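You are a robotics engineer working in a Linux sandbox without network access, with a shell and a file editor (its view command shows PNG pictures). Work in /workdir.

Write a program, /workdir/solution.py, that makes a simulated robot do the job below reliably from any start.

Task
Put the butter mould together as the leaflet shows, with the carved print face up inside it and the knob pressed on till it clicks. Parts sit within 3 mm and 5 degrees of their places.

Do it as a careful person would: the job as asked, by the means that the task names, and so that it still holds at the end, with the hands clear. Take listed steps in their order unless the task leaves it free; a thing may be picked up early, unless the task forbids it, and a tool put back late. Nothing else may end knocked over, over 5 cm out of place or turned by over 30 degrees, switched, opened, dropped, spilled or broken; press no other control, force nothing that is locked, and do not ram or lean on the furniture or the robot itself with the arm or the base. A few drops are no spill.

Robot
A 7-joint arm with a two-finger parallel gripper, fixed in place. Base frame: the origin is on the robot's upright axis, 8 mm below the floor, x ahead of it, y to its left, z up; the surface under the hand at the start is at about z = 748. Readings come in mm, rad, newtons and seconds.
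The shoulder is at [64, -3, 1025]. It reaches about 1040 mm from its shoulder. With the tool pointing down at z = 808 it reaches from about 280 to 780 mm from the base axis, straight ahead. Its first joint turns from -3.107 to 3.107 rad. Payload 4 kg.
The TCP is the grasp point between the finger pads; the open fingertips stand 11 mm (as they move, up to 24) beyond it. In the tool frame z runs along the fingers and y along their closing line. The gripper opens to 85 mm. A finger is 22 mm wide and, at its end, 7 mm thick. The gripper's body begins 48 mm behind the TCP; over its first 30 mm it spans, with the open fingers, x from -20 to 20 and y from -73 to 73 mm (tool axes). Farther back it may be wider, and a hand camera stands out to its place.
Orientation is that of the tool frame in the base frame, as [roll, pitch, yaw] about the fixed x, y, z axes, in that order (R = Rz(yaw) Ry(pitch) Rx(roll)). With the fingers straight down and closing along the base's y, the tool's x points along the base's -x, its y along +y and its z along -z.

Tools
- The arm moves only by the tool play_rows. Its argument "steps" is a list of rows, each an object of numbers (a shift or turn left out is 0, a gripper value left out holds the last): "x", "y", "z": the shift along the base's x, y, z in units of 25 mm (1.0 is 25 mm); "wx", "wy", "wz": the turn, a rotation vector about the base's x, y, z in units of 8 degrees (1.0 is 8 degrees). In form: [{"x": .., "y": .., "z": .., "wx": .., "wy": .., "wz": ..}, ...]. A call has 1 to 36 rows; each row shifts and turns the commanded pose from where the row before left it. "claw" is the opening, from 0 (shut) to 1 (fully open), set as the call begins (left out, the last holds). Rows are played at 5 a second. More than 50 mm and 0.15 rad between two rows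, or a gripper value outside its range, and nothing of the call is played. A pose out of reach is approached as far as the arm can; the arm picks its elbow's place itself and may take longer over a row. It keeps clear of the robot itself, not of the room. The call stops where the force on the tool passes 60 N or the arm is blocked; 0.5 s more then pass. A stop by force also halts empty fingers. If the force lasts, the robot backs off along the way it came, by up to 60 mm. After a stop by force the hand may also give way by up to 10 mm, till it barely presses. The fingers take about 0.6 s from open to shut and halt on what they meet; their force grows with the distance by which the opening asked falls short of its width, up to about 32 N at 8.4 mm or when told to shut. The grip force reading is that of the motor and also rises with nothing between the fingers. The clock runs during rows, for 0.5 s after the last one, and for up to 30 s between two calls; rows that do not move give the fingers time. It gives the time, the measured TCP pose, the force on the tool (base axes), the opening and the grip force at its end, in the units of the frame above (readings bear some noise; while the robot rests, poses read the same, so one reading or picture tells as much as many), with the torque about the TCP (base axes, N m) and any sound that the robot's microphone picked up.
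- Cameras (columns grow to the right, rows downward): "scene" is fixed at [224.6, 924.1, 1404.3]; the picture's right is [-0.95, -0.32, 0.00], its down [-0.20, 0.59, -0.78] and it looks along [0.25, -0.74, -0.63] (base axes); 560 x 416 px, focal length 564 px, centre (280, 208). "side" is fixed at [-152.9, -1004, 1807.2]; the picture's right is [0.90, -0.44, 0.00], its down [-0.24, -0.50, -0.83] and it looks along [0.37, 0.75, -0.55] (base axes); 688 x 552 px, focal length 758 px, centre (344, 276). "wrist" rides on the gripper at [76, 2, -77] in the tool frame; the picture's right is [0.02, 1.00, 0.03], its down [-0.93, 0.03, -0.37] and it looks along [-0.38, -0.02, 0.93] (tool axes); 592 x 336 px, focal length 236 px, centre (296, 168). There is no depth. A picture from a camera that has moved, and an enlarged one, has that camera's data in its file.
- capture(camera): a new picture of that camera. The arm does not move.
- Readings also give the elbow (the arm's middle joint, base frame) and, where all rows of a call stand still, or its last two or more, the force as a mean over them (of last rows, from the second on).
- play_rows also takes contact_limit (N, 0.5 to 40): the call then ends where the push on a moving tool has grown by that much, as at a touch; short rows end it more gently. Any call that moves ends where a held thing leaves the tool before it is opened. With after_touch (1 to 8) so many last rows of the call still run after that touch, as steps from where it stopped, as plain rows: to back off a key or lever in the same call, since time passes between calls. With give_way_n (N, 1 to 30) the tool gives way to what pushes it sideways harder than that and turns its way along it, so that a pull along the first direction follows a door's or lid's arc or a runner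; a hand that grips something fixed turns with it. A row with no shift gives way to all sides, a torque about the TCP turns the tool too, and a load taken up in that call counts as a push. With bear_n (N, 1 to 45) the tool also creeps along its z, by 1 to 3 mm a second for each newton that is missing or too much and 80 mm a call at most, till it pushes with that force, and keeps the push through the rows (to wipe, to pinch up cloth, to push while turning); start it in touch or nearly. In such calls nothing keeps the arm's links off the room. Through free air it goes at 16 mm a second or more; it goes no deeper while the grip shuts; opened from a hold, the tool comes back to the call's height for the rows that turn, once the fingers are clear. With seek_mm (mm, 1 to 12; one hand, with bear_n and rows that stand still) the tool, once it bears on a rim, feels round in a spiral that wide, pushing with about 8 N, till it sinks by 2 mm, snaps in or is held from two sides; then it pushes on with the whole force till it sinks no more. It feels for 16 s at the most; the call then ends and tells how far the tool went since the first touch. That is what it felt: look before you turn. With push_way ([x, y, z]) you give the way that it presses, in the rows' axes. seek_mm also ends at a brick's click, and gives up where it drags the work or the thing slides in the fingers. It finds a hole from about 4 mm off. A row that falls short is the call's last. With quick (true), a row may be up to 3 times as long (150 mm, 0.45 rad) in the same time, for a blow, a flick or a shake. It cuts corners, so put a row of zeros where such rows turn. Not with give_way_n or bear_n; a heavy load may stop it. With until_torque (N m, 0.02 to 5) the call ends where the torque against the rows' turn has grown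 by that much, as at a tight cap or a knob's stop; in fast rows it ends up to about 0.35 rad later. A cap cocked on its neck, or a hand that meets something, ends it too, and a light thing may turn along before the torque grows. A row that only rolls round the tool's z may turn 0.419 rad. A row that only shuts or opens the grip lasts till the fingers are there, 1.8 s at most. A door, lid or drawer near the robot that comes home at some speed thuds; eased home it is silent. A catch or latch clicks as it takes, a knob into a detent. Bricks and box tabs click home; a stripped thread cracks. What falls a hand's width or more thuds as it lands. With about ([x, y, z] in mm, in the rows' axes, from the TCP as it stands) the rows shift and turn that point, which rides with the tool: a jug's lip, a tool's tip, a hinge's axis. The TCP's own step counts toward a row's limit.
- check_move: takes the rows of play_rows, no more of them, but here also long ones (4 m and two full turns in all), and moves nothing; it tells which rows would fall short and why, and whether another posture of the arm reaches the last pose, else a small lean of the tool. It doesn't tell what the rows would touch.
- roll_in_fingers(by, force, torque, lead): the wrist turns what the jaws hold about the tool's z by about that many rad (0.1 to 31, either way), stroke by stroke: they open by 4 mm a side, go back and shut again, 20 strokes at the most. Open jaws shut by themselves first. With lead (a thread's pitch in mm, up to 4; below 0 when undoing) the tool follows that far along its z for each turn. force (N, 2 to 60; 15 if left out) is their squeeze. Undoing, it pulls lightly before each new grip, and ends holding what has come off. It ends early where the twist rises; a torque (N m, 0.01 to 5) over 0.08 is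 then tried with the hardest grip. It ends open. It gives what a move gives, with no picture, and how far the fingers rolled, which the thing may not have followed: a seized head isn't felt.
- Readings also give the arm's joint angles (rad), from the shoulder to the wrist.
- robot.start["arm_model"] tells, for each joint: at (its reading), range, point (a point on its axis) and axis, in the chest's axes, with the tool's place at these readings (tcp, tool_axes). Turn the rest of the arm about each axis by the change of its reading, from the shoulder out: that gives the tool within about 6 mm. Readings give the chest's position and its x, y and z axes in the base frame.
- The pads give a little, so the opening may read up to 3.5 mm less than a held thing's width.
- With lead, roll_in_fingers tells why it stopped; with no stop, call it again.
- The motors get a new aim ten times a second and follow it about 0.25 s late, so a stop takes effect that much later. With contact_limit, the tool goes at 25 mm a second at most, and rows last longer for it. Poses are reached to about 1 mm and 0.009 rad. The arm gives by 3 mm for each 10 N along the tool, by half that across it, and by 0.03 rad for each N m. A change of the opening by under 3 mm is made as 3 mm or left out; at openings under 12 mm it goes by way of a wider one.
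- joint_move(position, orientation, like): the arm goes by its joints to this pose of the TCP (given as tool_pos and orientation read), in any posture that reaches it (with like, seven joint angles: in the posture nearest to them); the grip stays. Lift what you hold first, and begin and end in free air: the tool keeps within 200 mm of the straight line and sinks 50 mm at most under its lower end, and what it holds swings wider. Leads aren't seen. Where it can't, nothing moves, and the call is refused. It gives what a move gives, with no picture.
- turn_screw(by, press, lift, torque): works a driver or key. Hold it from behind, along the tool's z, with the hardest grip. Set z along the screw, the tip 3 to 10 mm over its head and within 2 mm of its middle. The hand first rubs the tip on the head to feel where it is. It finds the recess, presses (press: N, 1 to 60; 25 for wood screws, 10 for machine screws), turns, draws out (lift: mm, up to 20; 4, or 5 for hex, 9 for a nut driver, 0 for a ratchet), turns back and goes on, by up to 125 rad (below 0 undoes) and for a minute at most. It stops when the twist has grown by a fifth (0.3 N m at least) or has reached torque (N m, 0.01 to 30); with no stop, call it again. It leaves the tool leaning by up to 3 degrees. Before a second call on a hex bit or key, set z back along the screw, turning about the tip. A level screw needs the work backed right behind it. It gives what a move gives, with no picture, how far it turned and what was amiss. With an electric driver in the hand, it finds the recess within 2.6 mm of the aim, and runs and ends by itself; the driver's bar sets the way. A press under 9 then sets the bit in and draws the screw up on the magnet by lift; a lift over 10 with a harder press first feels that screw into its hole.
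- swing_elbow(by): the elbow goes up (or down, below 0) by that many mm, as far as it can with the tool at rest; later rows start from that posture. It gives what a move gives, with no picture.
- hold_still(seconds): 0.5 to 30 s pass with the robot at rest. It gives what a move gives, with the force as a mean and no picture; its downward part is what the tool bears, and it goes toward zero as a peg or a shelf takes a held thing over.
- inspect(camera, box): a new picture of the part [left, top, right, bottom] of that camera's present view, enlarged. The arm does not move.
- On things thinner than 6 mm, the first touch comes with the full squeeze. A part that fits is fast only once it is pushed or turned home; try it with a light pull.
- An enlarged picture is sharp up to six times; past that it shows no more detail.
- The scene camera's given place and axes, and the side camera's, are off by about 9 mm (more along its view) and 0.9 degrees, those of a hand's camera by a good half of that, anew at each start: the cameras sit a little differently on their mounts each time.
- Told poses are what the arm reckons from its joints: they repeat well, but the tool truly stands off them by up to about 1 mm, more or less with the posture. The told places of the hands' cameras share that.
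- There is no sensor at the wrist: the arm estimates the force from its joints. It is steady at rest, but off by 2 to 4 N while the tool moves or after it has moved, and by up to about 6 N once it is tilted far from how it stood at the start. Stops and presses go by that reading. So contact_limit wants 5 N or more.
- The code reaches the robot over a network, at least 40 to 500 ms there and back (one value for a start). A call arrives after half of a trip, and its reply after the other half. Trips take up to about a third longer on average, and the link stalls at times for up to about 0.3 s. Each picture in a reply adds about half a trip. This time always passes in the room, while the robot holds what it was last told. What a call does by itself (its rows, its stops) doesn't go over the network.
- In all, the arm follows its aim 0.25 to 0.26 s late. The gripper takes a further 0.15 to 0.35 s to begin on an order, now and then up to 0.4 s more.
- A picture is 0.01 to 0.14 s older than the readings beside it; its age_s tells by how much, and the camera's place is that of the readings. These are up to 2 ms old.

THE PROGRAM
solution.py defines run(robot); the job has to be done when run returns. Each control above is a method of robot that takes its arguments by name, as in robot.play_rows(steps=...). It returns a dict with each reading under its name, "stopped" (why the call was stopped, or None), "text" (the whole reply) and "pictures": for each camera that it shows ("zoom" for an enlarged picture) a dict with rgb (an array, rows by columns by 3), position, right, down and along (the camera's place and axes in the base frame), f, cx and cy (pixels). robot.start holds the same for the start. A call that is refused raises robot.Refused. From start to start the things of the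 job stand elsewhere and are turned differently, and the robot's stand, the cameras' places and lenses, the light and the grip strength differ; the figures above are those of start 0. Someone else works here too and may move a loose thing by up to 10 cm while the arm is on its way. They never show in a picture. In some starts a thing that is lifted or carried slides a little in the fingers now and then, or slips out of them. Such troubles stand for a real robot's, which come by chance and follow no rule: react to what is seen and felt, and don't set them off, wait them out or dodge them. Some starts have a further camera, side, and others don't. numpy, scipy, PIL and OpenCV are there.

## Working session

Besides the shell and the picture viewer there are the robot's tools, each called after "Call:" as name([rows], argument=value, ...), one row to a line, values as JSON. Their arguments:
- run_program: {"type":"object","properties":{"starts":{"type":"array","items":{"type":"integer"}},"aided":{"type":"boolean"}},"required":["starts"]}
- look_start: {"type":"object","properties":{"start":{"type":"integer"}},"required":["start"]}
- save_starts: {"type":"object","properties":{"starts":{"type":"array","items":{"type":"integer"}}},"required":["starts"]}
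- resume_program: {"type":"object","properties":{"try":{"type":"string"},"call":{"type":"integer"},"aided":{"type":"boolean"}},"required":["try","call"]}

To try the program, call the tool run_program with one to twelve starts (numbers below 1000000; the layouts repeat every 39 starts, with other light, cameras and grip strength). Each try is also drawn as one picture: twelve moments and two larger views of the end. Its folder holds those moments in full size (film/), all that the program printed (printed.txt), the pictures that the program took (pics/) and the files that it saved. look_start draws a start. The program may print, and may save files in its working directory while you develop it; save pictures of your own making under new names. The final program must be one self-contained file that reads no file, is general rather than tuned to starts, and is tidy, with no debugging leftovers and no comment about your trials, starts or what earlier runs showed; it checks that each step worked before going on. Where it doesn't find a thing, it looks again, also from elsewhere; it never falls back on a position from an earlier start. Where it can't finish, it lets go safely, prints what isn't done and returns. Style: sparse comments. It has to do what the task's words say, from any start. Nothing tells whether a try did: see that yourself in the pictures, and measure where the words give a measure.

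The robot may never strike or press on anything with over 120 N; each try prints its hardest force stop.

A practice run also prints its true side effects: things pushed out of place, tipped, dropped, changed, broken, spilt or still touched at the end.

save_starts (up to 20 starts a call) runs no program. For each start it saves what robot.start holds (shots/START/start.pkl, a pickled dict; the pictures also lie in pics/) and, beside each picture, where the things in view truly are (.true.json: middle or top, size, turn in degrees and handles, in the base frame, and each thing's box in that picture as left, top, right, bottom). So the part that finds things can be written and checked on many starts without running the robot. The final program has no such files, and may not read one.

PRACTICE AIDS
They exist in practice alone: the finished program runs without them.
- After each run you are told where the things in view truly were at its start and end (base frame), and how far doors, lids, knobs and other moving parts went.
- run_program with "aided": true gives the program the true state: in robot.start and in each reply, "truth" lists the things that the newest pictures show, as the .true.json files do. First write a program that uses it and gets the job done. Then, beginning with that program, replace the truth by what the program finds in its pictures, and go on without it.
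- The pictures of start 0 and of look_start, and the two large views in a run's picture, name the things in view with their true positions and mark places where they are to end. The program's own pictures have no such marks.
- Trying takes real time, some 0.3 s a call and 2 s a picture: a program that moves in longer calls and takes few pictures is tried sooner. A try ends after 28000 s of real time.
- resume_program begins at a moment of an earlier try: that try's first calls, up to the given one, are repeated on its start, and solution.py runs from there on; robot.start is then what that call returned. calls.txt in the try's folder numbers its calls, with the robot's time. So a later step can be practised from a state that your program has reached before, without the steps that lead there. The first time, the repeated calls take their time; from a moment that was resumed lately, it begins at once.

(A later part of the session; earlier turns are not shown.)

```bash
cd /workdir && sed -n 1000,1545p solution.py
```

```text
                for a, b in zip(path, path[1:])] + [{}] * rest
        if opening is not None:
            options["claw"] = float(np.clip(opening / FULL_OPENING, 0, 1))
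        for i in range(0, len(rows), 36):
            self.note(self.robot.play_rows(steps=rows[i:i + 36], **options))
            short = "out of reach" in self.text
            if self.stopped or short:
                break
        self.aim = path[-1]
        if self.stopped and len(path) > 1:
            self.aim = min((T for a, b in zip(path, path[1:]) for T in [a] + line(a, b, 1.0)), key=self.miss)
            self.aim = shifted(self.aim, (self.T[2, 3] - self.aim[2, 3]) * Z)
        if short or self.miss(self.aim) > 20:
            self.aim = self.T
        return not self.stopped and self.miss(path[-1]) < 8

    def miss(self, T):
        return np.dot(gap(T, self.T), (1, 100))

    def go(self, goal, pace=35.0, **options):
        return self.follow(line(self.aim, goal, pace), **options)

    def feel_way(self, goal, pace, force):
        """Go towards the goal till something holds the tool back for good; tells whether it got there."""
        for _ in range(5):
            before = self.T
            if self.go(goal, pace, contact_limit=force):
                return True
            if gap(before, self.T)[0] < 1.5 or "left the tool" in self.text:
                break
        return False

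    def rise(self, by, pace=15.0, **options):
        self.go(leaned_into_reach(shifted(self.aim, by * Z)), pace, **options)
        self.aim = self.T

    def claw(self, opening, rest=3):
        self.follow([], rest, opening)

    def route(self, goal, lift, detour=0 * Z, ramp=0.0):
        """Up, across and down to the goal; lift(T) tells by how much a pose is too low.

        The way across begins with the detour, and its first step may climb by as much as the ramp.
        """
        a, b = self.aim, goal
        turn = wrap(heading(upright(b)) - heading(upright(a)))
        roll = self.joints[6] + self.joints[4] * np.cos(self.joints[5])
        turn += 2 * np.pi * round((wrist_roll(b) - roll - turn) / (2 * np.pi))
        lean_a, lean_b = offset(upright(a), a)[3:], offset(upright(b), b)[3:]
        bends = np.array([0 * Z, detour, b[:3, 3] - a[:3, 3]])
        gone = np.cumsum([0, *(norm(np.diff(bends[:, :2], axis=0)) + 1e-6)])
        n = int(max(gone[-1] / 30, (abs(turn) + norm(lean_b - lean_a)) / 0.12)) + 1
        fade = 1 + norm(lean_b - lean_a)
        across = [moved(moved(upright(a), np.r_[[np.interp(s * gone[-1], gone, c) for c in bends.T], 0, 0, turn * s]),
                        np.r_[0, 0, 0, lean_a * (1 - s) ** fade + lean_b * s ** fade]) for s in np.arange(n + 1) / n]
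        heights = maximum_filter1d([max(T[2, 3] + lift(T), min(a[2, 3], b[2, 3])) for T in across], 3)
        heights = np.minimum(np.maximum.accumulate(heights), np.maximum.accumulate(heights[::-1])[::-1])
        heights[0] -= np.clip(heights[0] - a[2, 3], 0, ramp)
        across = [shifted(T, (z - T[2, 3]) * Z) for T, z in zip(across, heights)]
        path = [leaned_into_reach(T) for T in line(a, across[0]) + across[1:] + line(across[-1], b)[:-1]] + [b]
        return [T for p, q in zip([a] + path, path) if max(gap(p, q)) > 1e-6 for T in line(p, q, 42.0)]

    def regain_posture(self, T):
        """Go to T by the joints, with the elbow up and the shoulder facing the work."""
        out = wrist_place(T)
        like = [np.arctan2(out[1], out[0]), 0.5, 0, 1.4, 0, 1.2, np.clip(wrist_roll(T), -2.9, 2.9)]
        self.note(self.robot.joint_move(position=T[:3, 3].tolist(), like=[float(q) for q in like],
                                        orientation=Rotation.from_matrix(T[:3, :3]).as_euler("xyz").tolist()))
        self.aim = T if self.miss(T) < 8 else self.T

    def raise_elbow(self):
        for _ in range(2):
            if abs(self.joints[2]) > 0.45:
                self.note(self.robot.swing_elbow(by=150))


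class Camera:
    """The hand's camera or a fixed one, with the correction (fix) of its told pose."""

    def __init__(self, arm, name):
        picture = arm.robot.start["pictures"][name]
        self.arm, self.name, self.fix = arm, name, np.eye(4)
        self.focal, self.frame = picture["f"], np.array(np.shape(picture["rgb"])[1::-1])
        self.mount = inv(self.carrier) @ camera_pose(picture)

    @property
    def carrier(self):
        return self.arm.T if self.name == "wrist" else np.eye(4)

    def view(self, points=None, margin=10.0, screens=()):
        """A new picture, enlarged round the points if that shows them better."""
        arm, picture = self.arm, None
        if points is not None:
            local = apply(inv(self.carrier @ self.mount @ self.fix), points)
            depth = np.maximum(local[:, 2:], 20)
            uv, pad = self.frame / 2 + self.focal * local[:, :2] / depth, self.focal * margin / depth
            lo, hi = np.clip((uv - pad).min(0), 0, self.frame), np.clip((uv + pad).max(0), 0, self.frame)
            share = max(((hi - lo) / self.frame).max(), 1 / 6)
            if share < 0.9:
                half = share * self.frame / 2
                centre = np.clip((lo + hi) / 2, half, self.frame - half)
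                frame = [int(v) for v in np.round(np.r_[centre - half, centre + half])]
                picture = arm.robot.inspect(camera=self.name, box=frame)["pictures"]["zoom"]
        picture = picture or arm.robot.capture(camera=self.name)["pictures"][self.name]
        body = robot_body(arm.T, arm.opening, arm.elbow)
        if self.name != "wrist":
            return View(picture, self.fix, body, 0.7)
        fix = inv(arm.told @ self.mount) @ arm.T @ self.mount @ self.fix
        return View(picture, fix, body[:2] + list(screens), screws=arm.screws)

    def viewpoint(self, target, distance, yaw, lean=0.0, rise=8 * DEG):
        """A tool pose whose camera has the target a little above the middle of its picture."""
        T = spin(Z, yaw) @ spin(Y, -lean) @ DOWN
        T = shifted(T, target - apply(T @ self.mount, distance * np.array([0, -np.sin(rise), np.cos(rise)])))
        out = (T[:3, 3] - SHOULDER) * (1, 1, 0)
        return leaned_into_reach(shifted(T, unit(out) * max(0, 300 - norm(out))), target, 20.0)


# ---------------------------------------------------------------- choosing grasps

PLAY, STAND_OFF = 14.0, 70.0
HOP = 4.0

# tool: where the hand goes, in the part's frame; square: the same once the part lies flat against the pads.
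Grasp = collections.namedtuple("Grasp", "cost tool square width opening")


@functools.lru_cache(None)
def hand_points(width, play=PLAY):
    """Points on the fingers, gripping and parted, and points on the rest of the hand and on its way in."""
    tips = np.vstack([fingers(o).skin(9.0) for o in (width, min(FULL_OPENING, width + play))])
    near = tips[:, 2] > fingertip(width) - 42
    standing_off = np.vstack([fingers(FULL_OPENING).skin(22.0), CAMERA.corners]) - STAND_OFF * Z
    return tips[near], np.vstack([tips[~near][::3], WRIST.skin(26.0), CAMERA.skin(22.0), standing_off])


def contact(shape, tools, width, give=1.5):
    """The area over which both pads touch the shape at each tool pose, and its centre."""
    pad = box(np.arange(-10, 11, 4.0), (0,), fingertip(width) - np.arange(1.5, 36, 3.0))
    touch = np.all([shape.distance(spread(tools, pad + s * (width / 2 - give) * Y).reshape(-1, 3)) < 0
                    for s in (-1, 1)], axis=0).reshape(len(tools), -1)
    return 12.0 * touch.sum(1), (spread(tools, pad) * touch[..., None]).sum(1) / np.maximum(touch.sum(1), 1)[:, None]


@functools.lru_cache(None)
def grasps(kind):
    """The tool poses (in the part's frame) that hold a part, their widths, and how poor each hold is."""
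    shape, found = SHAPES[kind], []
    weight = shape.core.mean(0)
    for axis, width, points in JAWS[kind]:
        square = np.eye(4)
        square[:3, 1:3] = np.c_[axis, X if axis[2] else -Z]
        square[:3, 0] = np.cross(*square[:3, 1:3].T)
        turns = [square @ spin(Y, a * DEG) for a in np.arange(0, 360, 7.5)]
        reaches = [pose((depth - fingertip(width)) * Z) for depth in np.arange(-9.5, 28, 3.0)]
        tools = np.array([pose(p) @ R @ D for p in points for R in turns for D in reaches])
        area, centre = contact(shape, tools, width)
        deep = fingertip(width) - ((centre - tools[:, :3, 3]) * tools[:, :3, 2]).sum(1)
        cost = 120 / np.maximum(area, 1) + (norm(centre - weight) / 45) ** 2 + 1.2 / np.maximum(deep, 3)
        body = hand_points(width)[1]
        body = body[norm(body) < 2 * shape.radius + 40]
        for T, c in zip(tools[area >= 90], cost[area >= 90]):
            found += [(G, width, c) for G in (T, T @ HALF_TURN) if shape.distance(apply(G, body)).min() > 4]
    return tuple(np.array(column) for column in zip(*found))


class Relief:
    """The height of whatever stands on the table, on a millimetre grid."""
    CORNER, SIZE = np.array([-200, -900]), np.array([1400, 2000])

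    def __init__(self, table, parts):
        self.table, self.height, self.grown = table, np.full(self.SIZE[::-1], table, np.float32), {}
        for part in parts:
            for solid, faces in zip(part.shape.solids, part.shape.faces):
                cells = self.cells(apply(part.T, solid))
                lo, hi = cells.min(0), cells.max(0) + 1
                inside = cv2.fillConvexPoly(np.zeros((hi - lo)[::-1], np.uint8), cv2.convexHull(cells - lo), 1)
                x, y = np.meshgrid(*(np.arange(a, b) for a, b in zip(lo + self.CORNER, hi + self.CORNER)))
                top = np.min([-(a * x + b * y + d) / c for a, b, c, d in faces @ inv(part.T) if c > 0.2], axis=0)
                patch = self.height[lo[1]:hi[1], lo[0]:hi[0]]
                np.maximum(patch, np.minimum(top, apply(part.T, solid)[:, 2].max()), out=patch, where=inside > 0)

    def cells(self, points):
        return np.clip(np.round(points[..., :2] - self.CORNER), 0, self.SIZE - 1).astype(np.int32)

    def under(self, points):
        cells = self.cells(points)
        return self.height[cells[..., 1], cells[..., 0]]

    def headroom(self, points, margin):
        """How far the points stay above everything within the margin of them."""
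        if margin not in self.grown:
            form = cv2.MORPH_ELLIPSE if margin < 10 else cv2.MORPH_RECT
            self.grown[margin] = cv2.dilate(self.height, cv2.getStructuringElement(form, (2 * margin + 1,) * 2))
        cells = self.cells(points)
        return (points[..., 2] - self.grown[margin][cells[..., 1], cells[..., 0]]).min(-1)

    def room(self, top, points):
        """The distance from each point to the nearest thing, or to the rim of the table's top."""
        free = cv2.fillConvexPoly(np.zeros(self.height.shape, np.uint8), cv2.convexHull(self.cells(top)), 1)
        cells = self.cells(points)
        return cv2.distanceTransform(free * (self.height < self.table + 1), cv2.DIST_L2, 5)[cells[..., 1], cells[..., 0]]

    def stops(self, top, part):
        """Poses in which the part can rest at a few roomy spots in easy reach."""
        spots = spots_on(top, 20.0)
        room, out = self.room(top, spots), norm((spots - SHOULDER)[:, :2])
        merit = np.minimum(room, part.shape.radius + 60) - 0.3 * np.abs(out - 500) - 0.05 * norm(spots - part.middle) \
            - 0.3 * np.maximum(outside(top, spots) + 150, 0)
        chosen = []
        for i in np.argsort(-merit):
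            if room[i] > 40 and 360 < out[i] < 680 and all(norm(spots[i] - s) > 120 for s in chosen):
                chosen.append(spots[i])
        ups = [Z] if part.kind == "plunger" else UPS[part.kind]
        ways = itertools.product(chosen[:4], ups, range(0, 360, 30))
        Ts = np.reshape([resting(part.kind, up, yaw * DEG, at) for at, up, yaw in ways], (-1, 4, 4))
        return Ts[self.room(top, spread(Ts, part.shape.skin(15.0))).min(1) > 15]


def open_shifts(free):
    """The level shifts that can be made along a straight way that is free throughout."""
    ways = (itertools.takewhile(free, np.outer(range(10, 200, 10), way)) for way in ring(24))
    return np.array([0 * Z, *itertools.chain(*ways)])


def effort(tools, widths, relief, spare=1.5, play=PLAY):
    """How awkward each tool pose is; infinite where the arm can't take it or the hand would hit something."""
    lean = np.arccos(np.clip(-tools[:, 2, 2], -1, 1))
    twist, bend, roll = wrist_angles(tools)
    far = np.maximum(stretch(tools), stretch(shifted(tools, 25 * Z)))
    turned = np.maximum(np.abs(wrist_roll(tools)), np.abs(roll) * (bend > 0.4))
    fine = (lean < 70 * DEG) & (far < ARM_REACH - spare) & (stretch(tools) > ARM_FOLD + spare)
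    fine &= (bend < WRIST_BEND - 0.05) & (turned < 2.85 - 0.05 * spare) & ((np.abs(twist) < 2.0) | (bend < 0.3))
    for width in np.unique(widths[fine]):
        these = fine & (widths == width)
        tips, body = hand_points(width, play)
        fine[these] = (relief.headroom(spread(tools[these], tips), 2) > spare) \
            & (relief.headroom(spread(tools[these], body), 9) > 4 * spare)
    cost = (lean / 0.6) ** 2 + 0.04 * turned ** 2 + (np.maximum(far - 690, 0) / 60) ** 2 + 3 * np.maximum(0.35 - bend, 0)
    return np.where(fine, cost, np.inf)


class Plan:
    """Ways to bring a part to one of its seats, setting it down at the stops for new grips as needed."""

    def __init__(self, kind, seats, relief, stops=()):
        self.relief, (self.grips, self.widths, self.poor) = relief, grasps(kind)
        self.goals, self.seats = np.array([*seats, *stops]), len(seats)
        efforts = np.array([effort(T @ self.grips, self.widths, relief) for T in self.goals], np.float32)
        self.rest = np.where(np.arange(len(self.goals)) < self.seats, 0, np.inf)
        for _ in range(4):
            self.onward = (efforts + self.rest[:, None]).min(0) + self.poor
            self.rest[self.seats:] = HOP + (efforts[self.seats:] + self.onward).min(1)

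    def grasp(self, part, refused=()):
        """The best way to take the part. One at the end of the arm's reach is tipped towards the robot."""
        foot = np.r_[part.middle[:2], part.corners[:, 2].min()]
        ways = []
        for tip in (0, 3.5, 7) if norm((foot - SHOULDER)[:2]) > 680 else (0,):
            tools = pose(foot, unit(np.cross(foot - SHOULDER, Z)) * tip * DEG) @ pose(-foot) @ part.T @ self.grips
            play = PLAY + 2 * np.ptp(part.corners[:, 2]) * tip * DEG
            cost = effort(tools, self.widths, self.relief, play=round(play)) + self.onward + 0.25 * tip
            for tool in refused:
                cost[(np.abs(tools - tool) < (0.2, 0.2, 0.2, 20)).all((1, 2))] += 3
            i = cost.argmin()
            ways.append(Grasp(cost[i], inv(part.T) @ tools[i], self.grips[i], self.widths[i], self.widths[i] + play))
        return min(ways, key=lambda way: way.cost)

    def goal(self, part, grip, width):
        """The index of the best goal for the part as it is held, and the cost of the way from there."""
        cost = effort(self.goals @ grip, np.full(len(self.goals), width), self.relief, -0.5) + self.rest
        chosen = int((cost + 0.003 * norm(self.goals[:, :2, 3] - part.middle[:2])).argmin())
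        return chosen, cost[chosen]


# ---------------------------------------------------------------- keeping track of the table

# The table's rough height and spots that cover its top; they only aim the first pictures.
TABLE = 745.0
STATIONS = [(450, -150), (680, -150), (700, 150), (640, 450), (440, 450), (460, 150)]
LENS = (8, 0.02, 0.002)
DETOURS = np.vstack([0 * Z, 80 * ring(12), 150 * ring(12)])
SEATS = {kind: places for kind, places, _, _ in STEPS}


def all_round(lean, distance):
    return [(yaw, lean, distance) for yaw in (-125, -45, 45, 125)]


class Bench:
    """Where everything stands, and the moves and looks that keep this up to date."""

    def __init__(self, robot):
        self.arm = Arm(robot)
        self.eye, self.onlooker = Camera(self.arm, "wrist"), None
        self.table, self.top, self.base = TABLE, None, None
        self.placed, self.loose = [], []
        self.held, self.grip, self.width = None, None, None

    @property
    def mould(self):
        return [self.base] + self.placed if self.base else []

    @property
    def scene(self):
        return self.mould + self.loose

    def besides(self, part):
        return [p for p in self.scene if p is not part]

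    def seat_of(self, part):
        """The part's nearest place on the base."""
        seat = min((self.base.T @ place @ same for place in SEATS[part.kind] for same in SAME[part.kind]),
                   key=lambda T: np.dot(gap(T, part.T), (1, 50)))
        return seat @ spin(Z, heading(part.T) - heading(seat)) if part.kind == "knob" else seat

    def seated(self, part, high=0.0, within=4.0, askew=4.5 * DEG):
        """Whether the part is in its place, or no more than so high above it."""
        if part.kind not in SEATS:
            return False
        seat = self.seat_of(part)
        off = part.middle - part.at(seat).middle
        high = max(high, {"plunger": 4.5, "knob": 6.0}.get(part.kind, 2.8))
        return norm(off[:2]) < within and -within < off[2] < high and gap(seat, part.T)[1] < askew

    def fast(self, part):
        """Whether a placed part needs no further check, because later ones hold it in or it has clicked."""
        if part.kind == "knob":
            return part in self.placed and self.arm.clicked
        cover = {"print": "end board", "plunger": "knob"}.get(part.kind)
        return part in self.placed and any(p.kind == cover for p in self.placed)

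    def sort(self, parts):
        self.placed = [p for p in parts if self.seated(p)]
        self.loose = [p for p in parts if p not in self.mould]
        for part in self.placed:
            part.T = self.seat_of(part)

    def load(self):
        """Points on the hand and on what it holds, in the tool's frame."""
        if self.held:
            return np.vstack([*hand_points(self.width, 0), apply(self.grip, self.held.shape.skin(15.0))])
        return np.vstack(hand_points(0, FULL_OPENING))

    def lift(self):
        """A function that tells by how much a pose is too low. The empty hand goes high, a part low."""
        relief, load = Relief(self.table, self.scene), self.load()
        clearance, floor = (38, self.table) if self.held else (24, self.table + 125)

        def lacking(T):
            points = apply(T, load)
            return max(clearance - relief.headroom(points, 22), floor - points[:, 2].min())
        return lacking

    def peril(self, path):
        """The length of a path, with those stretches counting most from which the held part could fall off the table."""
        Ts = np.array([self.arm.aim, *path]) @ self.grip
        middles = spread(Ts, self.held.shape.middle[None])[:, 0]
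        fall = spread(Ts, self.held.shape.corners)[..., 2].min(1) - self.table
        risk = 0.03 + np.exp(-(np.minimum(outside(self.top, middles), 0) / (40 + 0.5 * fall)) ** 2)
        steps = norm(np.diff(middles, axis=0)) + 100 * norm(np.diff(Ts[:, :3, 2], axis=0))
        return steps @ (risk[:-1] + risk[1:]) / 2

    def route(self, goal):
        """The way to the goal. A part is carried well inside the table's rim."""
        lift = self.lift()
        if not self.held:
            return self.arm.route(goal, lift)
        return min((self.arm.route(goal, lift, detour, 24) for detour in DETOURS), key=self.peril)

    def travel(self, goal, within=25.0, **options):
        """Go to the goal over whatever is in the way; a leaning hand goes in legs, to keep the elbow up."""
        self.mind_posture()
        arm, there, path = self.arm, True, self.route(goal)
        rows = 7 if max(arm.aim[2, 2], goal[2, 2]) > -0.87 else len(path)
        while path and there:
            there, path = arm.follow(path[:rows], 2, **options), path[rows:]
            self.check_hold()
            check(not arm.stopped, "the arm was stopped on its way")
            arm.raise_elbow()
        arm.aim = arm.T
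        check(arm.miss(goal) < within, "the arm didn't get where it was sent")

    def check_hold(self):
        part = self.held
        if part and (abs(self.arm.opening - self.width) > 4.5 or "left the tool" in self.arm.text):
            self.held = None
            raise Mishap(f"the {part.kind} slipped out of the fingers")

    def mind_posture(self):
        arm = self.arm
        if abs(arm.joints[2]) > 0.9 or abs(arm.joints[4]) > 2 or min(arm.joints[1:6:2]) < 0:
            height = self.table + 260 + (norm(apply(self.grip, self.held.shape.corners)).max() if self.held else 0)
            arm.rise(max(0.0, height - arm.T[2, 3]), 30.0)
            arm.regain_posture(pose((480, 100, height)) @ DOWN)

    def look_from(self, viewpoint, opening, points=None):
        self.travel(leaned_into_reach(shifted(viewpoint, max(0, self.lift()(viewpoint)) * Z)), np.inf, opening=opening)
        return self.eye.view(points, 20)

    def look_round(self, centre, stances, opening=FULL_OPENING, points=None):
        """Views of the centre from all sides; a stance is a yaw and a lean in degrees, and a distance."""
        bearing = np.arctan2(*(centre - SHOULDER)[1::-1])
        return [self.look_from(self.eye.viewpoint(centre, distance, bearing + yaw * DEG, lean * DEG), opening, points)
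                for yaw, lean, distance in stances[::-1 if wrist_roll(self.arm.T) > 0 else 1]]

    def side_views(self, points, moving=None):
        """The fixed camera's view of the points, provided that it agrees with what is known to stand round them."""
        if not self.onlooker:
            return []
        view = self.onlooker.view(points, 50)
        agreement = align(view, self.besides(moving), (1.5, 0.001), (4, 3, 2, 1), [moving] if moving else [])
        return [view] if agreement > 0.45 else []

    def survey(self):
        """Look over the whole table, and again from other sides as long as something is missing."""
        for yaw in (0, 70 * DEG, -70 * DEG):
            views = [self.look_from(self.eye.viewpoint(np.r_[spot, self.table], 390, yaw, 20 * DEG, 2 * DEG), 0)
                     for spot in STATIONS[::1 if self.arm.T[1, 3] < 150 else -1]]
            if self.base or self.find_base(views):
                self.follow_up(self.review(views))
            if not missing(self.scene):
                break
        check(self.base, "the mould base isn't to be seen")
        self.onlooker = self.onlooker or self.calibrated(Camera(self.arm, "scene"))

    def follow_up(self, hunches):
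        """Take a close look at each doubtful find."""
        for hunch in hunches:
            if hunch in self.loose or hunch.kind in missing(self.scene):
                around = hunch.middle + (hunch.shape.radius + 30) * ring(8)
                self.review(self.look_round(hunch.middle, all_round(-10, 260), points=around), hunch.middle, 70)

    def find_base(self, views):
        """Find the base, then measure it and the errors of the camera and the joints together, from all round."""
        bases = [Part("base", T) for higher in (0, -16, 16) for T in base_poses(views, self.table + higher)]
        for base in bases:
            fit([base], views, slack=(15, 15, 15, 0, 0, 0.1), reaches=(12, 10, 8, 6, 4, 3, 2, 1.2), lens=LENS)
            for view in views:
                view.fix = np.eye(4)
        base = best(bases)
        if base.score < 0.55:
            return False
        stances = [(-125, 20, 230), (-60, -10, 230), (0, 25, 200), (60, -10, 230), (125, 20, 230)]
        close = self.look_round(apply(base.T, BASE_TOP * Z), stances, 0, base.corners)
        base, shift = reconciled(base, close)
        for view in views + close:
            view.fix = pose(shift)
        singly = base.score
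        reaches = (10, 10, 8, 8, 6, 4, 3, 2, 1.2, 0.7, 0.5)
        errors = fit([base], views + close, slack=(10, 10, 10, 0, 0, 0.1), reaches=reaches, lens=LENS)
        if base.score < max(FOUND, singly - 0.07):
            return False
        self.base, self.table = base, base.T[2, 3]
        self.eye.fix, self.arm.joint_errors = pose(shift) @ small(errors[:6]), errors[6:]
        self.arm.aim = self.arm.T
        self.top = table_top([Clues(view) for view in views], self.table)
        return True

    def calibrated(self, camera):
        """The fixed camera, corrected so that it shows the things where the hand's camera found them."""
        view, centre = View(self.arm.robot.start["pictures"][camera.name], np.eye(4)), self.base.middle
        shifts, clues = box(*[np.arange(-60, 61, 4.0)] * 2, (0,)) @ view.T[:3, :3].T, [Clues(view)]
        shift = shifts[sum(rate(p.shape, poses(shifts, 0 * shifts) @ p.T, clues, 4) for p in self.scene).argmax()]
        view.fix = pose(turn=swing(*apply(inv(view.T), [centre + shift, centre])))
        align(view, self.scene, (15, 0.02), (8, 6, 4, 3, 2, 1.2))
        camera.fix = view.fix
        view = camera.view(self.base.corners, 50)
        agreement = align(view, self.scene, (5, 0.005), (3, 2, 1.2, 0.7, 0.5))
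        camera.fix = view.fix
        return camera if agreement > 0.55 else None

    def inspect_mould(self):
        centre, points = apply(self.base.T, 70 * Z), np.vstack([self.base.corners, apply(self.base.T, 165 * Z)])
        views = self.look_round(centre, all_round(-15, 290), points=points)
        self.review(views, centre, 100)

    def review(self, views, centre=np.zeros(3), radius=np.inf):
        """Bring what is known round the centre up to date and search for what is missing; returns doubtful finds."""
        def completed(parts):
            return Search(views, parts, self.top, centre, radius).complete(sure) if missing(parts) else (parts, [])

        sure, doubted = 0.8 if self.loose else 0.66, []
        earlier = [p for p in self.placed + self.loose if p.kind != "leaflet" and not self.fast(p)]
        self.track_mould(views, anywhere=True)
        for view in views:
            align(view, self.scene)
        parts, hunches = completed(self.scene)
        self.loose = [p for p in parts if p not in self.mould]
        for part in earlier:
            if norm((part.corners - centre)[:, :2]).min() < radius:
                found = self.relocate(part, views)
                if found.shown > IN_SIGHT:
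                    part.T, part.score = found.T if found.score > 0.55 else part.T, found.score
                    doubted += [part] * int(found.score < FOUND)
        if doubted:
            parts, hunches = completed([p for p in parts if p not in doubted])
        for part in doubted:
            if part.score > 0.42 and part.kind in missing(parts) and overlap(part, parts) < 0.1:
                parts.append(part)
        self.sort(parts)
        near = [p for p in self.loose if p.kind in UPS and norm((p.middle - centre)[:2]) < 60]
        return hunches + [p for p in near if p.score < 0.76]

    def track_mould(self, views, anywhere=False):
        """Follow the mould to where the views show it. Its slots look alike, so places round about are tried too."""
        def fitted(T):
            parts = [p.at(T @ inv(self.base.T) @ p.T) for p in self.mould]
            fit(parts, views, self.loose, (6, 6, 0.3, 0.0005, 0.0005, 0.05), reaches=(6, 4, 3, 2, 1.2, 0.7))
            return parts

        found = fitted(self.base.T)
        if found[0].shown > 4 * IN_SIGHT and joint_score(found) < 0.85:
            starts = [self.base.T @ pose(shift) for shift in 13 * ring(8)]
            if anywhere and found[0].score < 0.7:
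                starts += [T @ same for T in base_poses(views, self.table) for same in SAME["base"]]
            rival = max(map(fitted, starts), key=joint_score)
            found = rival if joint_score(rival) > joint_score(found) + 0.05 else found
        if found[0].shown > 4 * IN_SIGHT and found[0].score > 0.55:
            change = pose((*found[0].T[:2, 3], self.table), heading(found[0].T) * Z) @ inv(self.base.T)
            for part in self.mould:
                part.T = change @ part.T

    def relocate(self, part, views):
        """The part as the views show it, near where it is known to be."""
        if self.seated(part, 60, 6, 0.3):
            slack, span = (1, 1, 2, 0.025, 0.025, 0.015), [(0, 0, 0, -0.18, -0.18, 0), (0, 0, 30, 0.18, 0.18, 0)]
        else:
            tilt = 0.003 if np.abs(part.T[2, :3]).max() > np.cos(1 * DEG) else 0.015
            slack, span = (3, 3, 0.7, tilt, tilt, 0.04), np.outer((-1, 1), (15, 15, 0, 0, 0, 0.18))
        enough = 0.7 if self.seated(part) else 0.8
        found = refind(part, views, self.besides(part), pose(part.middle), slack, span, enough=enough)
        if part.kind == "side board":
            found.T = way_round(found, views, self.besides(part), 25)
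        return found


# ---------------------------------------------------------------- the job

HOVER, PAY_OUT = 22.0, 21.0
STAGES, PATIENCE = 70, 9
STROKES = [(2, 0), (-2, 0), (0, 1.6), (0, -1.6), (3.5, 0), (-3.5, 0), (-2, 2.6), (2, 2.6), (2, -2.6), (-2, -2.6)]

# How far above its seat a part may be let go, and how far it is eased towards its lower end when it tips on a rim.
FITS = {"print": (2.5, 0), "side board": (3.2, 1.2), "end board": (6, 1.2),
        "yoke": (3, -1.2), "plunger": (6, 1.2), "knob": (4, -1.2)}
```

Call:
run_program(starts=[4017,4018,4019,4020,4021,4022,4023,4024,4025,4026,4027,4028])

```text
start 4017: the program ran to its end; ended at 912 s after 400 calls; force stops 0; side effects: none; picture: runs/034_start4017/film.png
truly, at the start (base frame, mm): mould base middle [458.0, 288.0, 770.0], turned 7.0 degrees; carved print middle [686.0, 369.0, 756.0], turned 127.0 degrees; side board middle [571.0, 528.0, 792.0], turned 98.0 degrees; end board middle [517.0, 520.0, 787.0], turned -84.0 degrees; dark yoke middle [390.0, 458.0, 771.0], turned 99.0 degrees; side board middle [522.0, -85.0, 792.0], turned -87.0 degrees; end board middle [467.0, -87.0, 787.0], turned 93.0 degrees; dark yoke middle [492.0, 144.0, 771.0], turned -11.0 degrees; butter plunger middle [634.0, -4.0, 791.0], turned -96.0 degrees; plunger knob middle [708.0, 152.0, 764.0], turned 163.0 degrees
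truly, at the end (base frame, mm): mould base middle [458.0, 288.0, 770.0], turned 7.0 degrees; carved print middle [458.0, 287.0, 792.0], turned -173.0 degrees; side board middle [463.0, 252.0, 809.0], turned 7.0 degrees; end board middle [519.0, 295.0, 814.0], turned -83.0 degrees; dark yoke middle [378.0, 278.0, 835.0], turned 98.0 degrees; side board middle [454.0, 323.0, 809.0], turned -173.0 degrees; end board middle [398.0, 280.0, 814.0], turned -83.0 degrees; dark yoke middle [539.0, 298.0, 835.0], turned 97.0 degrees; butter plunger middle [459.0, 288.0, 843.0], turned 7.0 degrees; plunger knob middle [459.0, 288.0, 892.0], turned -166.0 degrees; draining block middle [517.0, 520.0, 759.0], turned -82.0 degrees
Looking again: the side board slipped out of the fingers.
Looking again: there was no room to take the side board.
Looking again: there was no room to take the side board.
Looking again: there was no room to take the side board.
The butter mould is assembled and the knob has clicked.

start 4018: the program ran to its end; ended at 576 s after 255 calls; force stops 0; side effects: none; picture: runs/034_start4018/film.png
truly, at the start (base frame, mm): mould base middle [561.0, 112.0, 754.0], turned 84.0 degrees; carved print middle [770.0, 286.0, 740.0], turned 81.0 degrees; side board middle [636.0, 394.0, 776.0], turned 76.0 degrees; end board middle [583.0, 408.0, 771.0], turned 75.0 degrees; dark yoke middle [456.0, 387.0, 755.0], turned 69.0 degrees; side board middle [663.0, -161.0, 776.0], turned -88.0 degrees; end board middle [608.0, -163.0, 771.0], turned -90.0 degrees; dark yoke middle [476.0, -146.0, 755.0], turned -73.0 degrees; butter plunger middle [755.0, 151.0, 775.0], turned 86.0 degrees; plunger knob middle [673.0, 50.0, 748.0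], turned 77.0 degrees; draining block middle [583.0, 408.0, 743.0], turned -104.0 degrees
truly, at the end (base frame, mm): mould base middle [561.0, 112.0, 754.0], turned 84.0 degrees; carved print middle [561.0, 113.0, 776.0], turned 84.0 degrees; side board middle [525.0, 116.0, 793.0], turned -96.0 degrees; end board middle [568.0, 173.0, 798.0], turned -6.0 degrees; dark yoke middle [570.0, 192.0, 820.0], turned -6.0 degrees; side board middle [597.0, 108.0, 793.0], turned 84.0 degrees; end board middle [554.0, 51.0, 798.0], turned -6.0 degrees; dark yoke middle [552.0, 31.0, 820.0], turned -6.0 degrees; butter plunger middle [562.0, 113.0, 827.0], turned -96.0 degrees; plunger knob middle [562.0, 113.0, 876.0], turned 95.0 degrees; draining block middle [608.0, -163.0, 743.0], turned -88.0 degrees
The butter mould is assembled and the knob has clicked.

start 4019: the program ran to its end; ended at 464 s after 295 calls; force stops 0; side effects: none; picture: runs/034_start4019/film.png
truly, at the start (base frame, mm): mould base middle [497.0, 197.0, 770.0], turned -86.0 degrees; carved print middle [651.0, 402.0, 756.0], turned -92.0 degrees; side board middle [544.0, 478.0, 792.0], turned 88.0 degrees; end board middle [489.0, 479.0, 787.0], turned 88.0 degrees; dark yoke middle [349.0, 526.0, 771.0], turned -91.0 degrees; side board middle [616.0, -123.0, 792.0], turned -84.0 degrees; end board middle [562.0, -129.0, 787.0], turned 96.0 degrees; dark yoke middle [408.0, -114.0, 771.0], turned 68.0 degrees; butter plunger middle [645.0, 136.0, 791.0], turned 91.0 degrees; plunger knob middle [402.0, 19.0, 764.0], turned 140.0 degrees; draining block middle [489.0, 479.0, 759.0], turned -92.0 degrees
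truly, at the end (base frame, mm): mould base middle [497.0, 197.0, 770.0], turned -86.0 degrees; carved print middle [497.0, 198.0, 792.0], turned -86.0 degrees; side board middle [533.0, 199.0, 809.0], turned 94.0 degrees; end board middle [492.0, 258.0, 814.0], turned 4.0 degrees; dark yoke middle [491.0, 278.0, 835.0], turned -176.0 degrees; side board middle [461.0, 194.0, 809.0], turned -86.0 degrees; end board middle [501.0, 136.0, 814.0], turned -176.0 degrees; dark yoke middle [503.0, 116.0, 835.0], turned 4.0 degrees; butter plunger middle [498.0, 197.0, 843.0], turned 94.0 degrees; plunger knob middle [498.0, 197.0, 892.0], turned 166.0 degrees; draining block middle [562.0, -129.0, 759.0], turned -84.0 degrees
Looking again: the side board slipped out of the fingers.
The butter mould is assembled and the knob has clicked.

start 4020: the program ran to its end; ended at 502 s after 272 calls; force stops 0; side effects: none; picture: runs/034_start4020/film.png
truly, at the start (base frame, mm): mould base middle [450.0, 115.0, 760.0], turned -92.0 degrees; carved print middle [639.0, 273.0, 746.0], turned 11.0 degrees; side board middle [503.0, 437.0, 782.0], turned 106.0 degrees; end board middle [450.0, 422.0, 777.0], turned -74.0 degrees; dark yoke middle [397.0, 406.0, 771.0], turned 106.0 degrees; side board middle [586.0, -169.0, 782.0], turned -84.0 degrees; end board middle [532.0, -175.0, 777.0], turned -86.0 degrees; dark yoke middle [477.0, -181.0, 771.0], turned 96.0 degrees; butter plunger middle [727.0, -184.0, 782.0], turned -29.0 degrees; plunger knob middle [705.0, 65.0, 754.0], turned -94.0 degrees; draining block middle [532.0, -175.0, 749.0], turned -84.0 degrees
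truly, at the end (base frame, mm): mould base middle [450.0, 115.0, 760.0], turned -92.0 degrees; carved print middle [451.0, 115.0, 782.0], turned 88.0 degrees; side board middle [487.0, 113.0, 799.0], turned 88.0 degrees; end board middle [452.0, 175.0, 804.0], turned 178.0 degrees; dark yoke middle [453.0, 195.0, 826.0], turned -2.0 degrees; side board middle [414.0, 116.0, 799.0], turned -92.0 degrees; end board middle [448.0, 54.0, 804.0], turned -2.0 degrees; dark yoke middle [448.0, 34.0, 826.0], turned 178.0 degrees; butter plunger middle [452.0, 115.0, 834.0], turned 88.0 degrees; plunger knob middle [452.0, 115.0, 882.0], turned -75.0 degrees; draining block middle [532.0, -175.0, 749.0], turned -84.0 degrees
The butter mould is assembled and the knob has clicked.

start 4021: the program ran to its end; ended at 462 s after 262 calls; force stops 0; side effects: none; picture: runs/034_start4021/film.png
truly, at the start (base frame, mm): mould base middle [487.0, 158.0, 763.0], turned -85.0 degrees; carved print middle [667.0, 250.0, 749.0], turned -124.0 degrees; side board middle [479.0, 472.0, 785.0], turned 87.0 degrees; end board middle [424.0, 475.0, 780.0], turned -91.0 degrees; dark yoke middle [674.0, 428.0, 765.0], turned -107.0 degrees; side board middle [502.0, -122.0, 785.0], turned -87.0 degrees; end board middle [447.0, -125.0, 780.0], turned 93.0 degrees; dark yoke middle [626.0, -150.0, 765.0], turned -30.0 degrees; butter plunger middle [681.0, 39.0, 785.0], turned -59.0 degrees; plunger knob middle [350.0, 166.0, 757.0], turned -104.0 degrees; draining block middle [424.0, 475.0, 752.0], turned -93.0 degrees
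truly, at the end (base frame, mm): mould base middle [487.0, 158.0, 763.0], turned -85.0 degrees; carved print middle [487.0, 157.0, 785.0], turned -85.0 degrees; side board middle [523.0, 160.0, 802.0], turned 95.0 degrees; end board middle [482.0, 218.0, 807.0], turned -175.0 degrees; dark yoke middle [480.0, 238.0, 829.0], turned -175.0 degrees; side board middle [451.0, 154.0, 802.0], turned -85.0 degrees; end board middle [492.0, 97.0, 807.0], turned -175.0 degrees; dark yoke middle [494.0, 77.0, 829.0], turned 5.0 degrees; butter plunger middle [488.0, 158.0, 837.0], turned -85.0 degrees; plunger knob middle [488.0, 158.0, 885.0], turned -176.0 degrees; draining block middle [424.0, 475.0, 752.0], turned -93.0 degrees; draining block middle [447.0, -125.0, 752.0], turned -87.0 degrees
The butter mould is assembled and the knob has clicked.

start 4022: the program ran to its end; ended at 488 s after 263 calls; force stops 0; side effects: none; picture: runs/034_start4022/film.png
truly, at the start (base frame, mm): mould base middle [537.0, 168.0, 764.0], turned -84.0 degrees; carved print middle [728.0, 393.0, 750.0], turned -4.0 degrees; side board middle [536.0, 478.0, 786.0], turned 103.0 degrees; end board middle [482.0, 465.0, 781.0], turned 103.0 degrees; dark yoke middle [392.0, 169.0, 766.0], turned 87.0 degrees; side board middle [631.0, -127.0, 786.0], turned -77.0 degrees; end board middle [578.0, -139.0, 781.0], turned -79.0 degrees; dark yoke middle [440.0, -62.0, 766.0], turned 78.0 degrees; butter plunger middle [716.0, 32.0, 786.0], turned 87.0 degrees; plunger knob middle [686.0, 292.0, 758.0], turned 141.0 degrees; draining block middle [578.0, -139.0, 753.0], turned -77.0 degrees
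truly, at the end (base frame, mm): mould base middle [537.0, 168.0, 764.0], turned -84.0 degrees; carved print middle [537.0, 168.0, 786.0], turned 96.0 degrees; side board middle [573.0, 171.0, 804.0], turned 96.0 degrees; end board middle [530.0, 228.0, 808.0], turned 6.0 degrees; dark yoke middle [544.0, 87.0, 830.0], turned 6.0 degrees; side board middle [501.0, 164.0, 803.0], turned -84.0 degrees; end board middle [542.0, 107.0, 808.0], turned 6.0 degrees; dark yoke middle [529.0, 248.0, 830.0], turned 6.0 degrees; butter plunger middle [538.0, 168.0, 838.0], turned 96.0 degrees; plunger knob middle [538.0, 168.0, 887.0], turned 107.0 degrees; draining block middle [482.0, 465.0, 753.0], turned -77.0 degrees
The butter mould is assembled and the knob has clicked.

start 4023: the program ran to its end; ended at 464 s after 280 calls; force stops 0; side effects: none; picture: runs/034_start4023/film.png
truly, at the start (base frame, mm): mould base middle [489.0, 155.0, 762.0], turned -73.0 degrees; carved print middle [665.0, 325.0, 748.0], turned 117.0 degrees; side board middle [556.0, 436.0, 784.0], turned 89.0 degrees; end board middle [501.0, 437.0, 779.0], turned 89.0 degrees; dark yoke middle [366.0, 441.0, 763.0], turned 104.0 degrees; side board middle [602.0, -124.0, 784.0], turned -94.0 degrees; end board middle [547.0, -120.0, 779.0], turned 86.0 degrees; dark yoke middle [365.0, 59.0, 763.0], turned 109.0 degrees; butter plunger middle [686.0, 89.0, 783.0], turned -92.0 degrees; plunger knob middle [673.0, 199.0, 756.0], turned -132.0 degrees; draining block middle [501.0, 437.0, 751.0], turned -91.0 degrees
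truly, at the end (base frame, mm): mould base middle [489.0, 155.0, 762.0], turned -73.0 degrees; carved print middle [489.0, 155.0, 784.0], turned 107.0 degrees; side board middle [524.0, 165.0, 801.0], turned 107.0 degrees; end board middle [471.0, 213.0, 806.0], turned 18.0 degrees; dark yoke middle [466.0, 232.0, 827.0], turned 17.0 degrees; side board middle [455.0, 143.0, 801.0], turned -73.0 degrees; end board middle [508.0, 96.0, 806.0], turned -163.0 degrees; dark yoke middle [514.0, 77.0, 827.0], turned -163.0 degrees; butter plunger middle [491.0, 155.0, 835.0], turned -73.0 degrees; plunger knob middle [491.0, 155.0, 884.0], turned -122.0 degrees; draining block middle [501.0, 437.0, 751.0], turned -91.0 degrees
The butter mould is assembled and the knob has clicked.

start 4024: the program ran to its end; ended at 579 s after 320 calls; force stops 0; side effects: none; picture: runs/034_start4024/film.png
truly, at the start (base frame, mm): mould base middle [454.0, 188.0, 758.0], turned -82.0 degrees; carved print middle [597.0, 393.0, 744.0], turned -153.0 degrees; side board middle [491.0, 485.0, 780.0], turned 91.0 degrees; end board middle [436.0, 483.0, 775.0], turned 91.0 degrees; dark yoke middle [319.0, 379.0, 760.0], turned 123.0 degrees; side board middle [545.0, -150.0, 780.0], turned -95.0 degrees; end board middle [490.0, -146.0, 775.0], turned 85.0 degrees; dark yoke middle [332.0, 72.0, 760.0], turned 119.0 degrees; butter plunger middle [637.0, 104.0, 780.0], turned -49.0 degrees; plunger knob middle [631.0, 210.0, 752.0], turned 95.0 degrees; draining block middle [490.0, -146.0, 747.0], turned -95.0 degrees
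truly, at the end (base frame, mm): mould base middle [454.0, 188.0, 758.0], turned -82.0 degrees; carved print middle [454.0, 189.0, 780.0], turned -82.0 degrees; side board middle [490.0, 193.0, 797.0], turned 98.0 degrees; end board middle [445.0, 248.0, 802.0], turned 8.0 degrees; dark yoke middle [442.0, 268.0, 824.0], turned 8.0 degrees; side board middle [418.0, 183.0, 797.0], turned -82.0 degrees; end board middle [463.0, 128.0, 802.0], turned -172.0 degrees; dark yoke middle [466.0, 108.0, 824.0], turned -172.0 degrees; butter plunger middle [455.0, 188.0, 832.0], turned -82.0 degrees; plunger knob middle [455.0, 188.0, 881.0], turned 117.0 degrees; draining block middle [490.0, -146.0, 747.0], turned -95.0 degrees
Looking again: it isn't clear that the side board is in its place.
The butter mould is assembled and the knob has clicked.

start 4025: the program ran to its end; ended at 465 s after 266 calls; force stops 0; side effects: none; picture: runs/034_start4025/film.png
truly, at the start (base frame, mm): mould base middle [524.0, 197.0, 767.0], turned -101.0 degrees; carved print middle [682.0, 410.0, 753.0], turned 80.0 degrees; side board middle [606.0, 498.0, 789.0], turned 85.0 degrees; end board middle [551.0, 503.0, 784.0], turned 85.0 degrees; dark yoke middle [421.0, 460.0, 769.0], turned 103.0 degrees; side board middle [565.0, -82.0, 789.0], turned -98.0 degrees; end board middle [511.0, -74.0, 784.0], turned 82.0 degrees; dark yoke middle [401.0, -3.0, 769.0], turned -89.0 degrees; butter plunger middle [651.0, -28.0, 789.0], turned -101.0 degrees; plunger knob middle [650.0, 203.0, 761.0], turned 115.0 degrees; draining block middle [511.0, -74.0, 756.0], turned -98.0 degrees
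truly, at the end (base frame, mm): mould base middle [524.0, 197.0, 767.0], turned -101.0 degrees; carved print middle [525.0, 197.0, 789.0], turned 79.0 degrees; side board middle [560.0, 190.0, 807.0], turned 79.0 degrees; end board middle [536.0, 257.0, 811.0], turned -11.0 degrees; dark yoke middle [540.0, 276.0, 833.0], turned -11.0 degrees; side board middle [489.0, 204.0, 807.0], turned -101.0 degrees; end board middle [512.0, 137.0, 811.0], turned 169.0 degrees; dark yoke middle [509.0, 117.0, 833.0], turned -11.0 degrees; butter plunger middle [526.0, 197.0, 841.0], turned -101.0 degrees; plunger knob middle [526.0, 197.0, 890.0], turned 119.0 degrees; draining block middle [552.0, 503.0, 756.0], turned -95.0 degrees; draining block middle [511.0, -74.0, 756.0], turned -98.0 degrees
The butter mould is assembled and the knob has clicked.

start 4026: the program ran to its end; ended at 483 s after 269 calls; force stops 0; side effects: none; picture: runs/034_start4026/film.png
truly, at the start (base frame, mm): mould base middle [498.0, 59.0, 753.0], turned -4.0 degrees; carved print middle [636.0, 277.0, 739.0], turned -158.0 degrees; side board middle [513.0, 387.0, 775.0], turned 74.0 degrees; end board middle [460.0, 402.0, 770.0], turned 74.0 degrees; dark yoke middle [347.0, 438.0, 755.0], turned -92.0 degrees; side board middle [549.0, -154.0, 775.0], turned -94.0 degrees; end board middle [494.0, -150.0, 770.0], turned 86.0 degrees; dark yoke middle [377.0, -219.0, 755.0], turned 82.0 degrees; butter plunger middle [657.0, -180.0, 775.0], turned -133.0 degrees; plunger knob middle [532.0, 214.0, 747.0], turned 47.0 degrees; draining block middle [460.0, 402.0, 742.0], turned -106.0 degrees; draining block middle [494.0, -150.0, 742.0], turned -94.0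 degrees
truly, at the end (base frame, mm): mould base middle [498.0, 59.0, 753.0], turned -4.0 degrees; carved print middle [498.0, 59.0, 775.0], turned 177.0 degrees; side board middle [496.0, 23.0, 792.0], turned -4.0 degrees; end board middle [437.0, 63.0, 797.0], turned 87.0 degrees; dark yoke middle [417.0, 64.0, 819.0], turned -93.0 degrees; side board middle [500.0, 95.0, 792.0], turned 176.0 degrees; end board middle [559.0, 55.0, 797.0], turned -93.0 degrees; dark yoke middle [579.0, 54.0, 819.0], turned -93.0 degrees; butter plunger middle [498.0, 59.0, 827.0], turned 176.0 degrees; plunger knob middle [498.0, 59.0, 876.0], turned 27.0 degrees; draining block middle [460.0, 402.0, 742.0], turned -106.0 degrees; draining block middle [494.0, -150.0, 742.0], turned -94.0 degrees
The butter mould is assembled and the knob has clicked.

start 4027: the program ran to its end; ended at 610 s after 301 calls; force stops 0; side effects: none; picture: runs/034_start4027/film.png
truly, at the start (base frame, mm): mould base middle [532.0, 295.0, 764.0], turned 3.0 degrees; carved print middle [601.0, 529.0, 750.0], turned 127.0 degrees; side board middle [493.0, 561.0, 786.0], turned 95.0 degrees; end board middle [438.0, 556.0, 781.0], turned 95.0 degrees; dark yoke middle [346.0, 320.0, 766.0], turned -68.0 degrees; side board middle [530.0, -49.0, 786.0], turned -106.0 degrees; end board middle [477.0, -33.0, 781.0], turned 74.0 degrees; dark yoke middle [399.0, 56.0, 766.0], turned 62.0 degrees; butter plunger middle [659.0, 16.0, 786.0], turned -12.0 degrees; plunger knob middle [662.0, 138.0, 758.0], turned 53.0 degrees; draining block middle [477.0, -33.0, 753.0], turned -106.0 degrees
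truly, at the end (base frame, mm): mould base middle [532.0, 295.0, 764.0], turned 3.0 degrees; carved print middle [533.0, 295.0, 786.0], turned -177.0 degrees; side board middle [533.0, 259.0, 803.0], turned 2.0 degrees; end board middle [471.0, 292.0, 808.0], turned 92.0 degrees; dark yoke middle [451.0, 291.0, 830.0], turned -87.0 degrees; side board middle [530.0, 331.0, 803.0], turned -177.0 degrees; end board middle [593.0, 298.0, 808.0], turned 92.0 degrees; dark yoke middle [613.0, 298.0, 830.0], turned 93.0 degrees; butter plunger middle [532.0, 296.0, 838.0], turned 3.0 degrees; plunger knob middle [532.0, 296.0, 887.0], turned 76.0 degrees; draining block middle [431.0, 554.0, 753.0], turned -87.0 degrees
Looking again: the fingers missed the print.
Looking again: there was no room to take the print.
The butter mould is assembled and the knob has clicked.

start 4028: the program ran to its end; ended at 492 s after 266 calls; force stops 0; side effects: none; picture: runs/034_start4028/film.png
truly, at the start (base frame, mm): mould base middle [433.0, 149.0, 755.0], turned -75.0 degrees; carved print middle [653.0, 324.0, 741.0], turned 103.0 degrees; side board middle [539.0, 447.0, 777.0], turned 95.0 degrees; end board middle [484.0, 441.0, 772.0], turned 95.0 degrees; dark yoke middle [353.0, 350.0, 757.0], turned -107.0 degrees; side board middle [587.0, -105.0, 777.0], turned -83.0 degrees; end board middle [533.0, -111.0, 772.0], turned 97.0 degrees; dark yoke middle [392.0, -200.0, 757.0], turned -64.0 degrees; butter plunger middle [729.0, -161.0, 777.0], turned 13.0 degrees; plunger knob middle [618.0, 166.0, 749.0], turned 52.0 degrees; draining block middle [533.0, -111.0, 744.0], turned -83.0 degrees
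truly, at the end (base frame, mm): mould base middle [433.0, 149.0, 755.0], turned -75.0 degrees; carved print middle [434.0, 150.0, 777.0], turned 105.0 degrees; side board middle [468.0, 159.0, 794.0], turned 105.0 degrees; end board middle [418.0, 209.0, 799.0], turned 15.0 degrees; dark yoke middle [413.0, 228.0, 821.0], turned -165.0 degrees; side board middle [399.0, 140.0, 794.0], turned -75.0 degrees; end board middle [449.0, 91.0, 799.0], turned -165.0 degrees; dark yoke middle [454.0, 71.0, 821.0], turned 15.0 degrees; butter plunger middle [434.0, 150.0, 829.0], turned -75.0 degrees; plunger knob middle [434.0, 150.0, 877.0], turned 46.0 degrees; draining block middle [484.0, 441.0, 744.0], turned -85.0 degrees
The butter mould is assembled and the knob has clicked.
```

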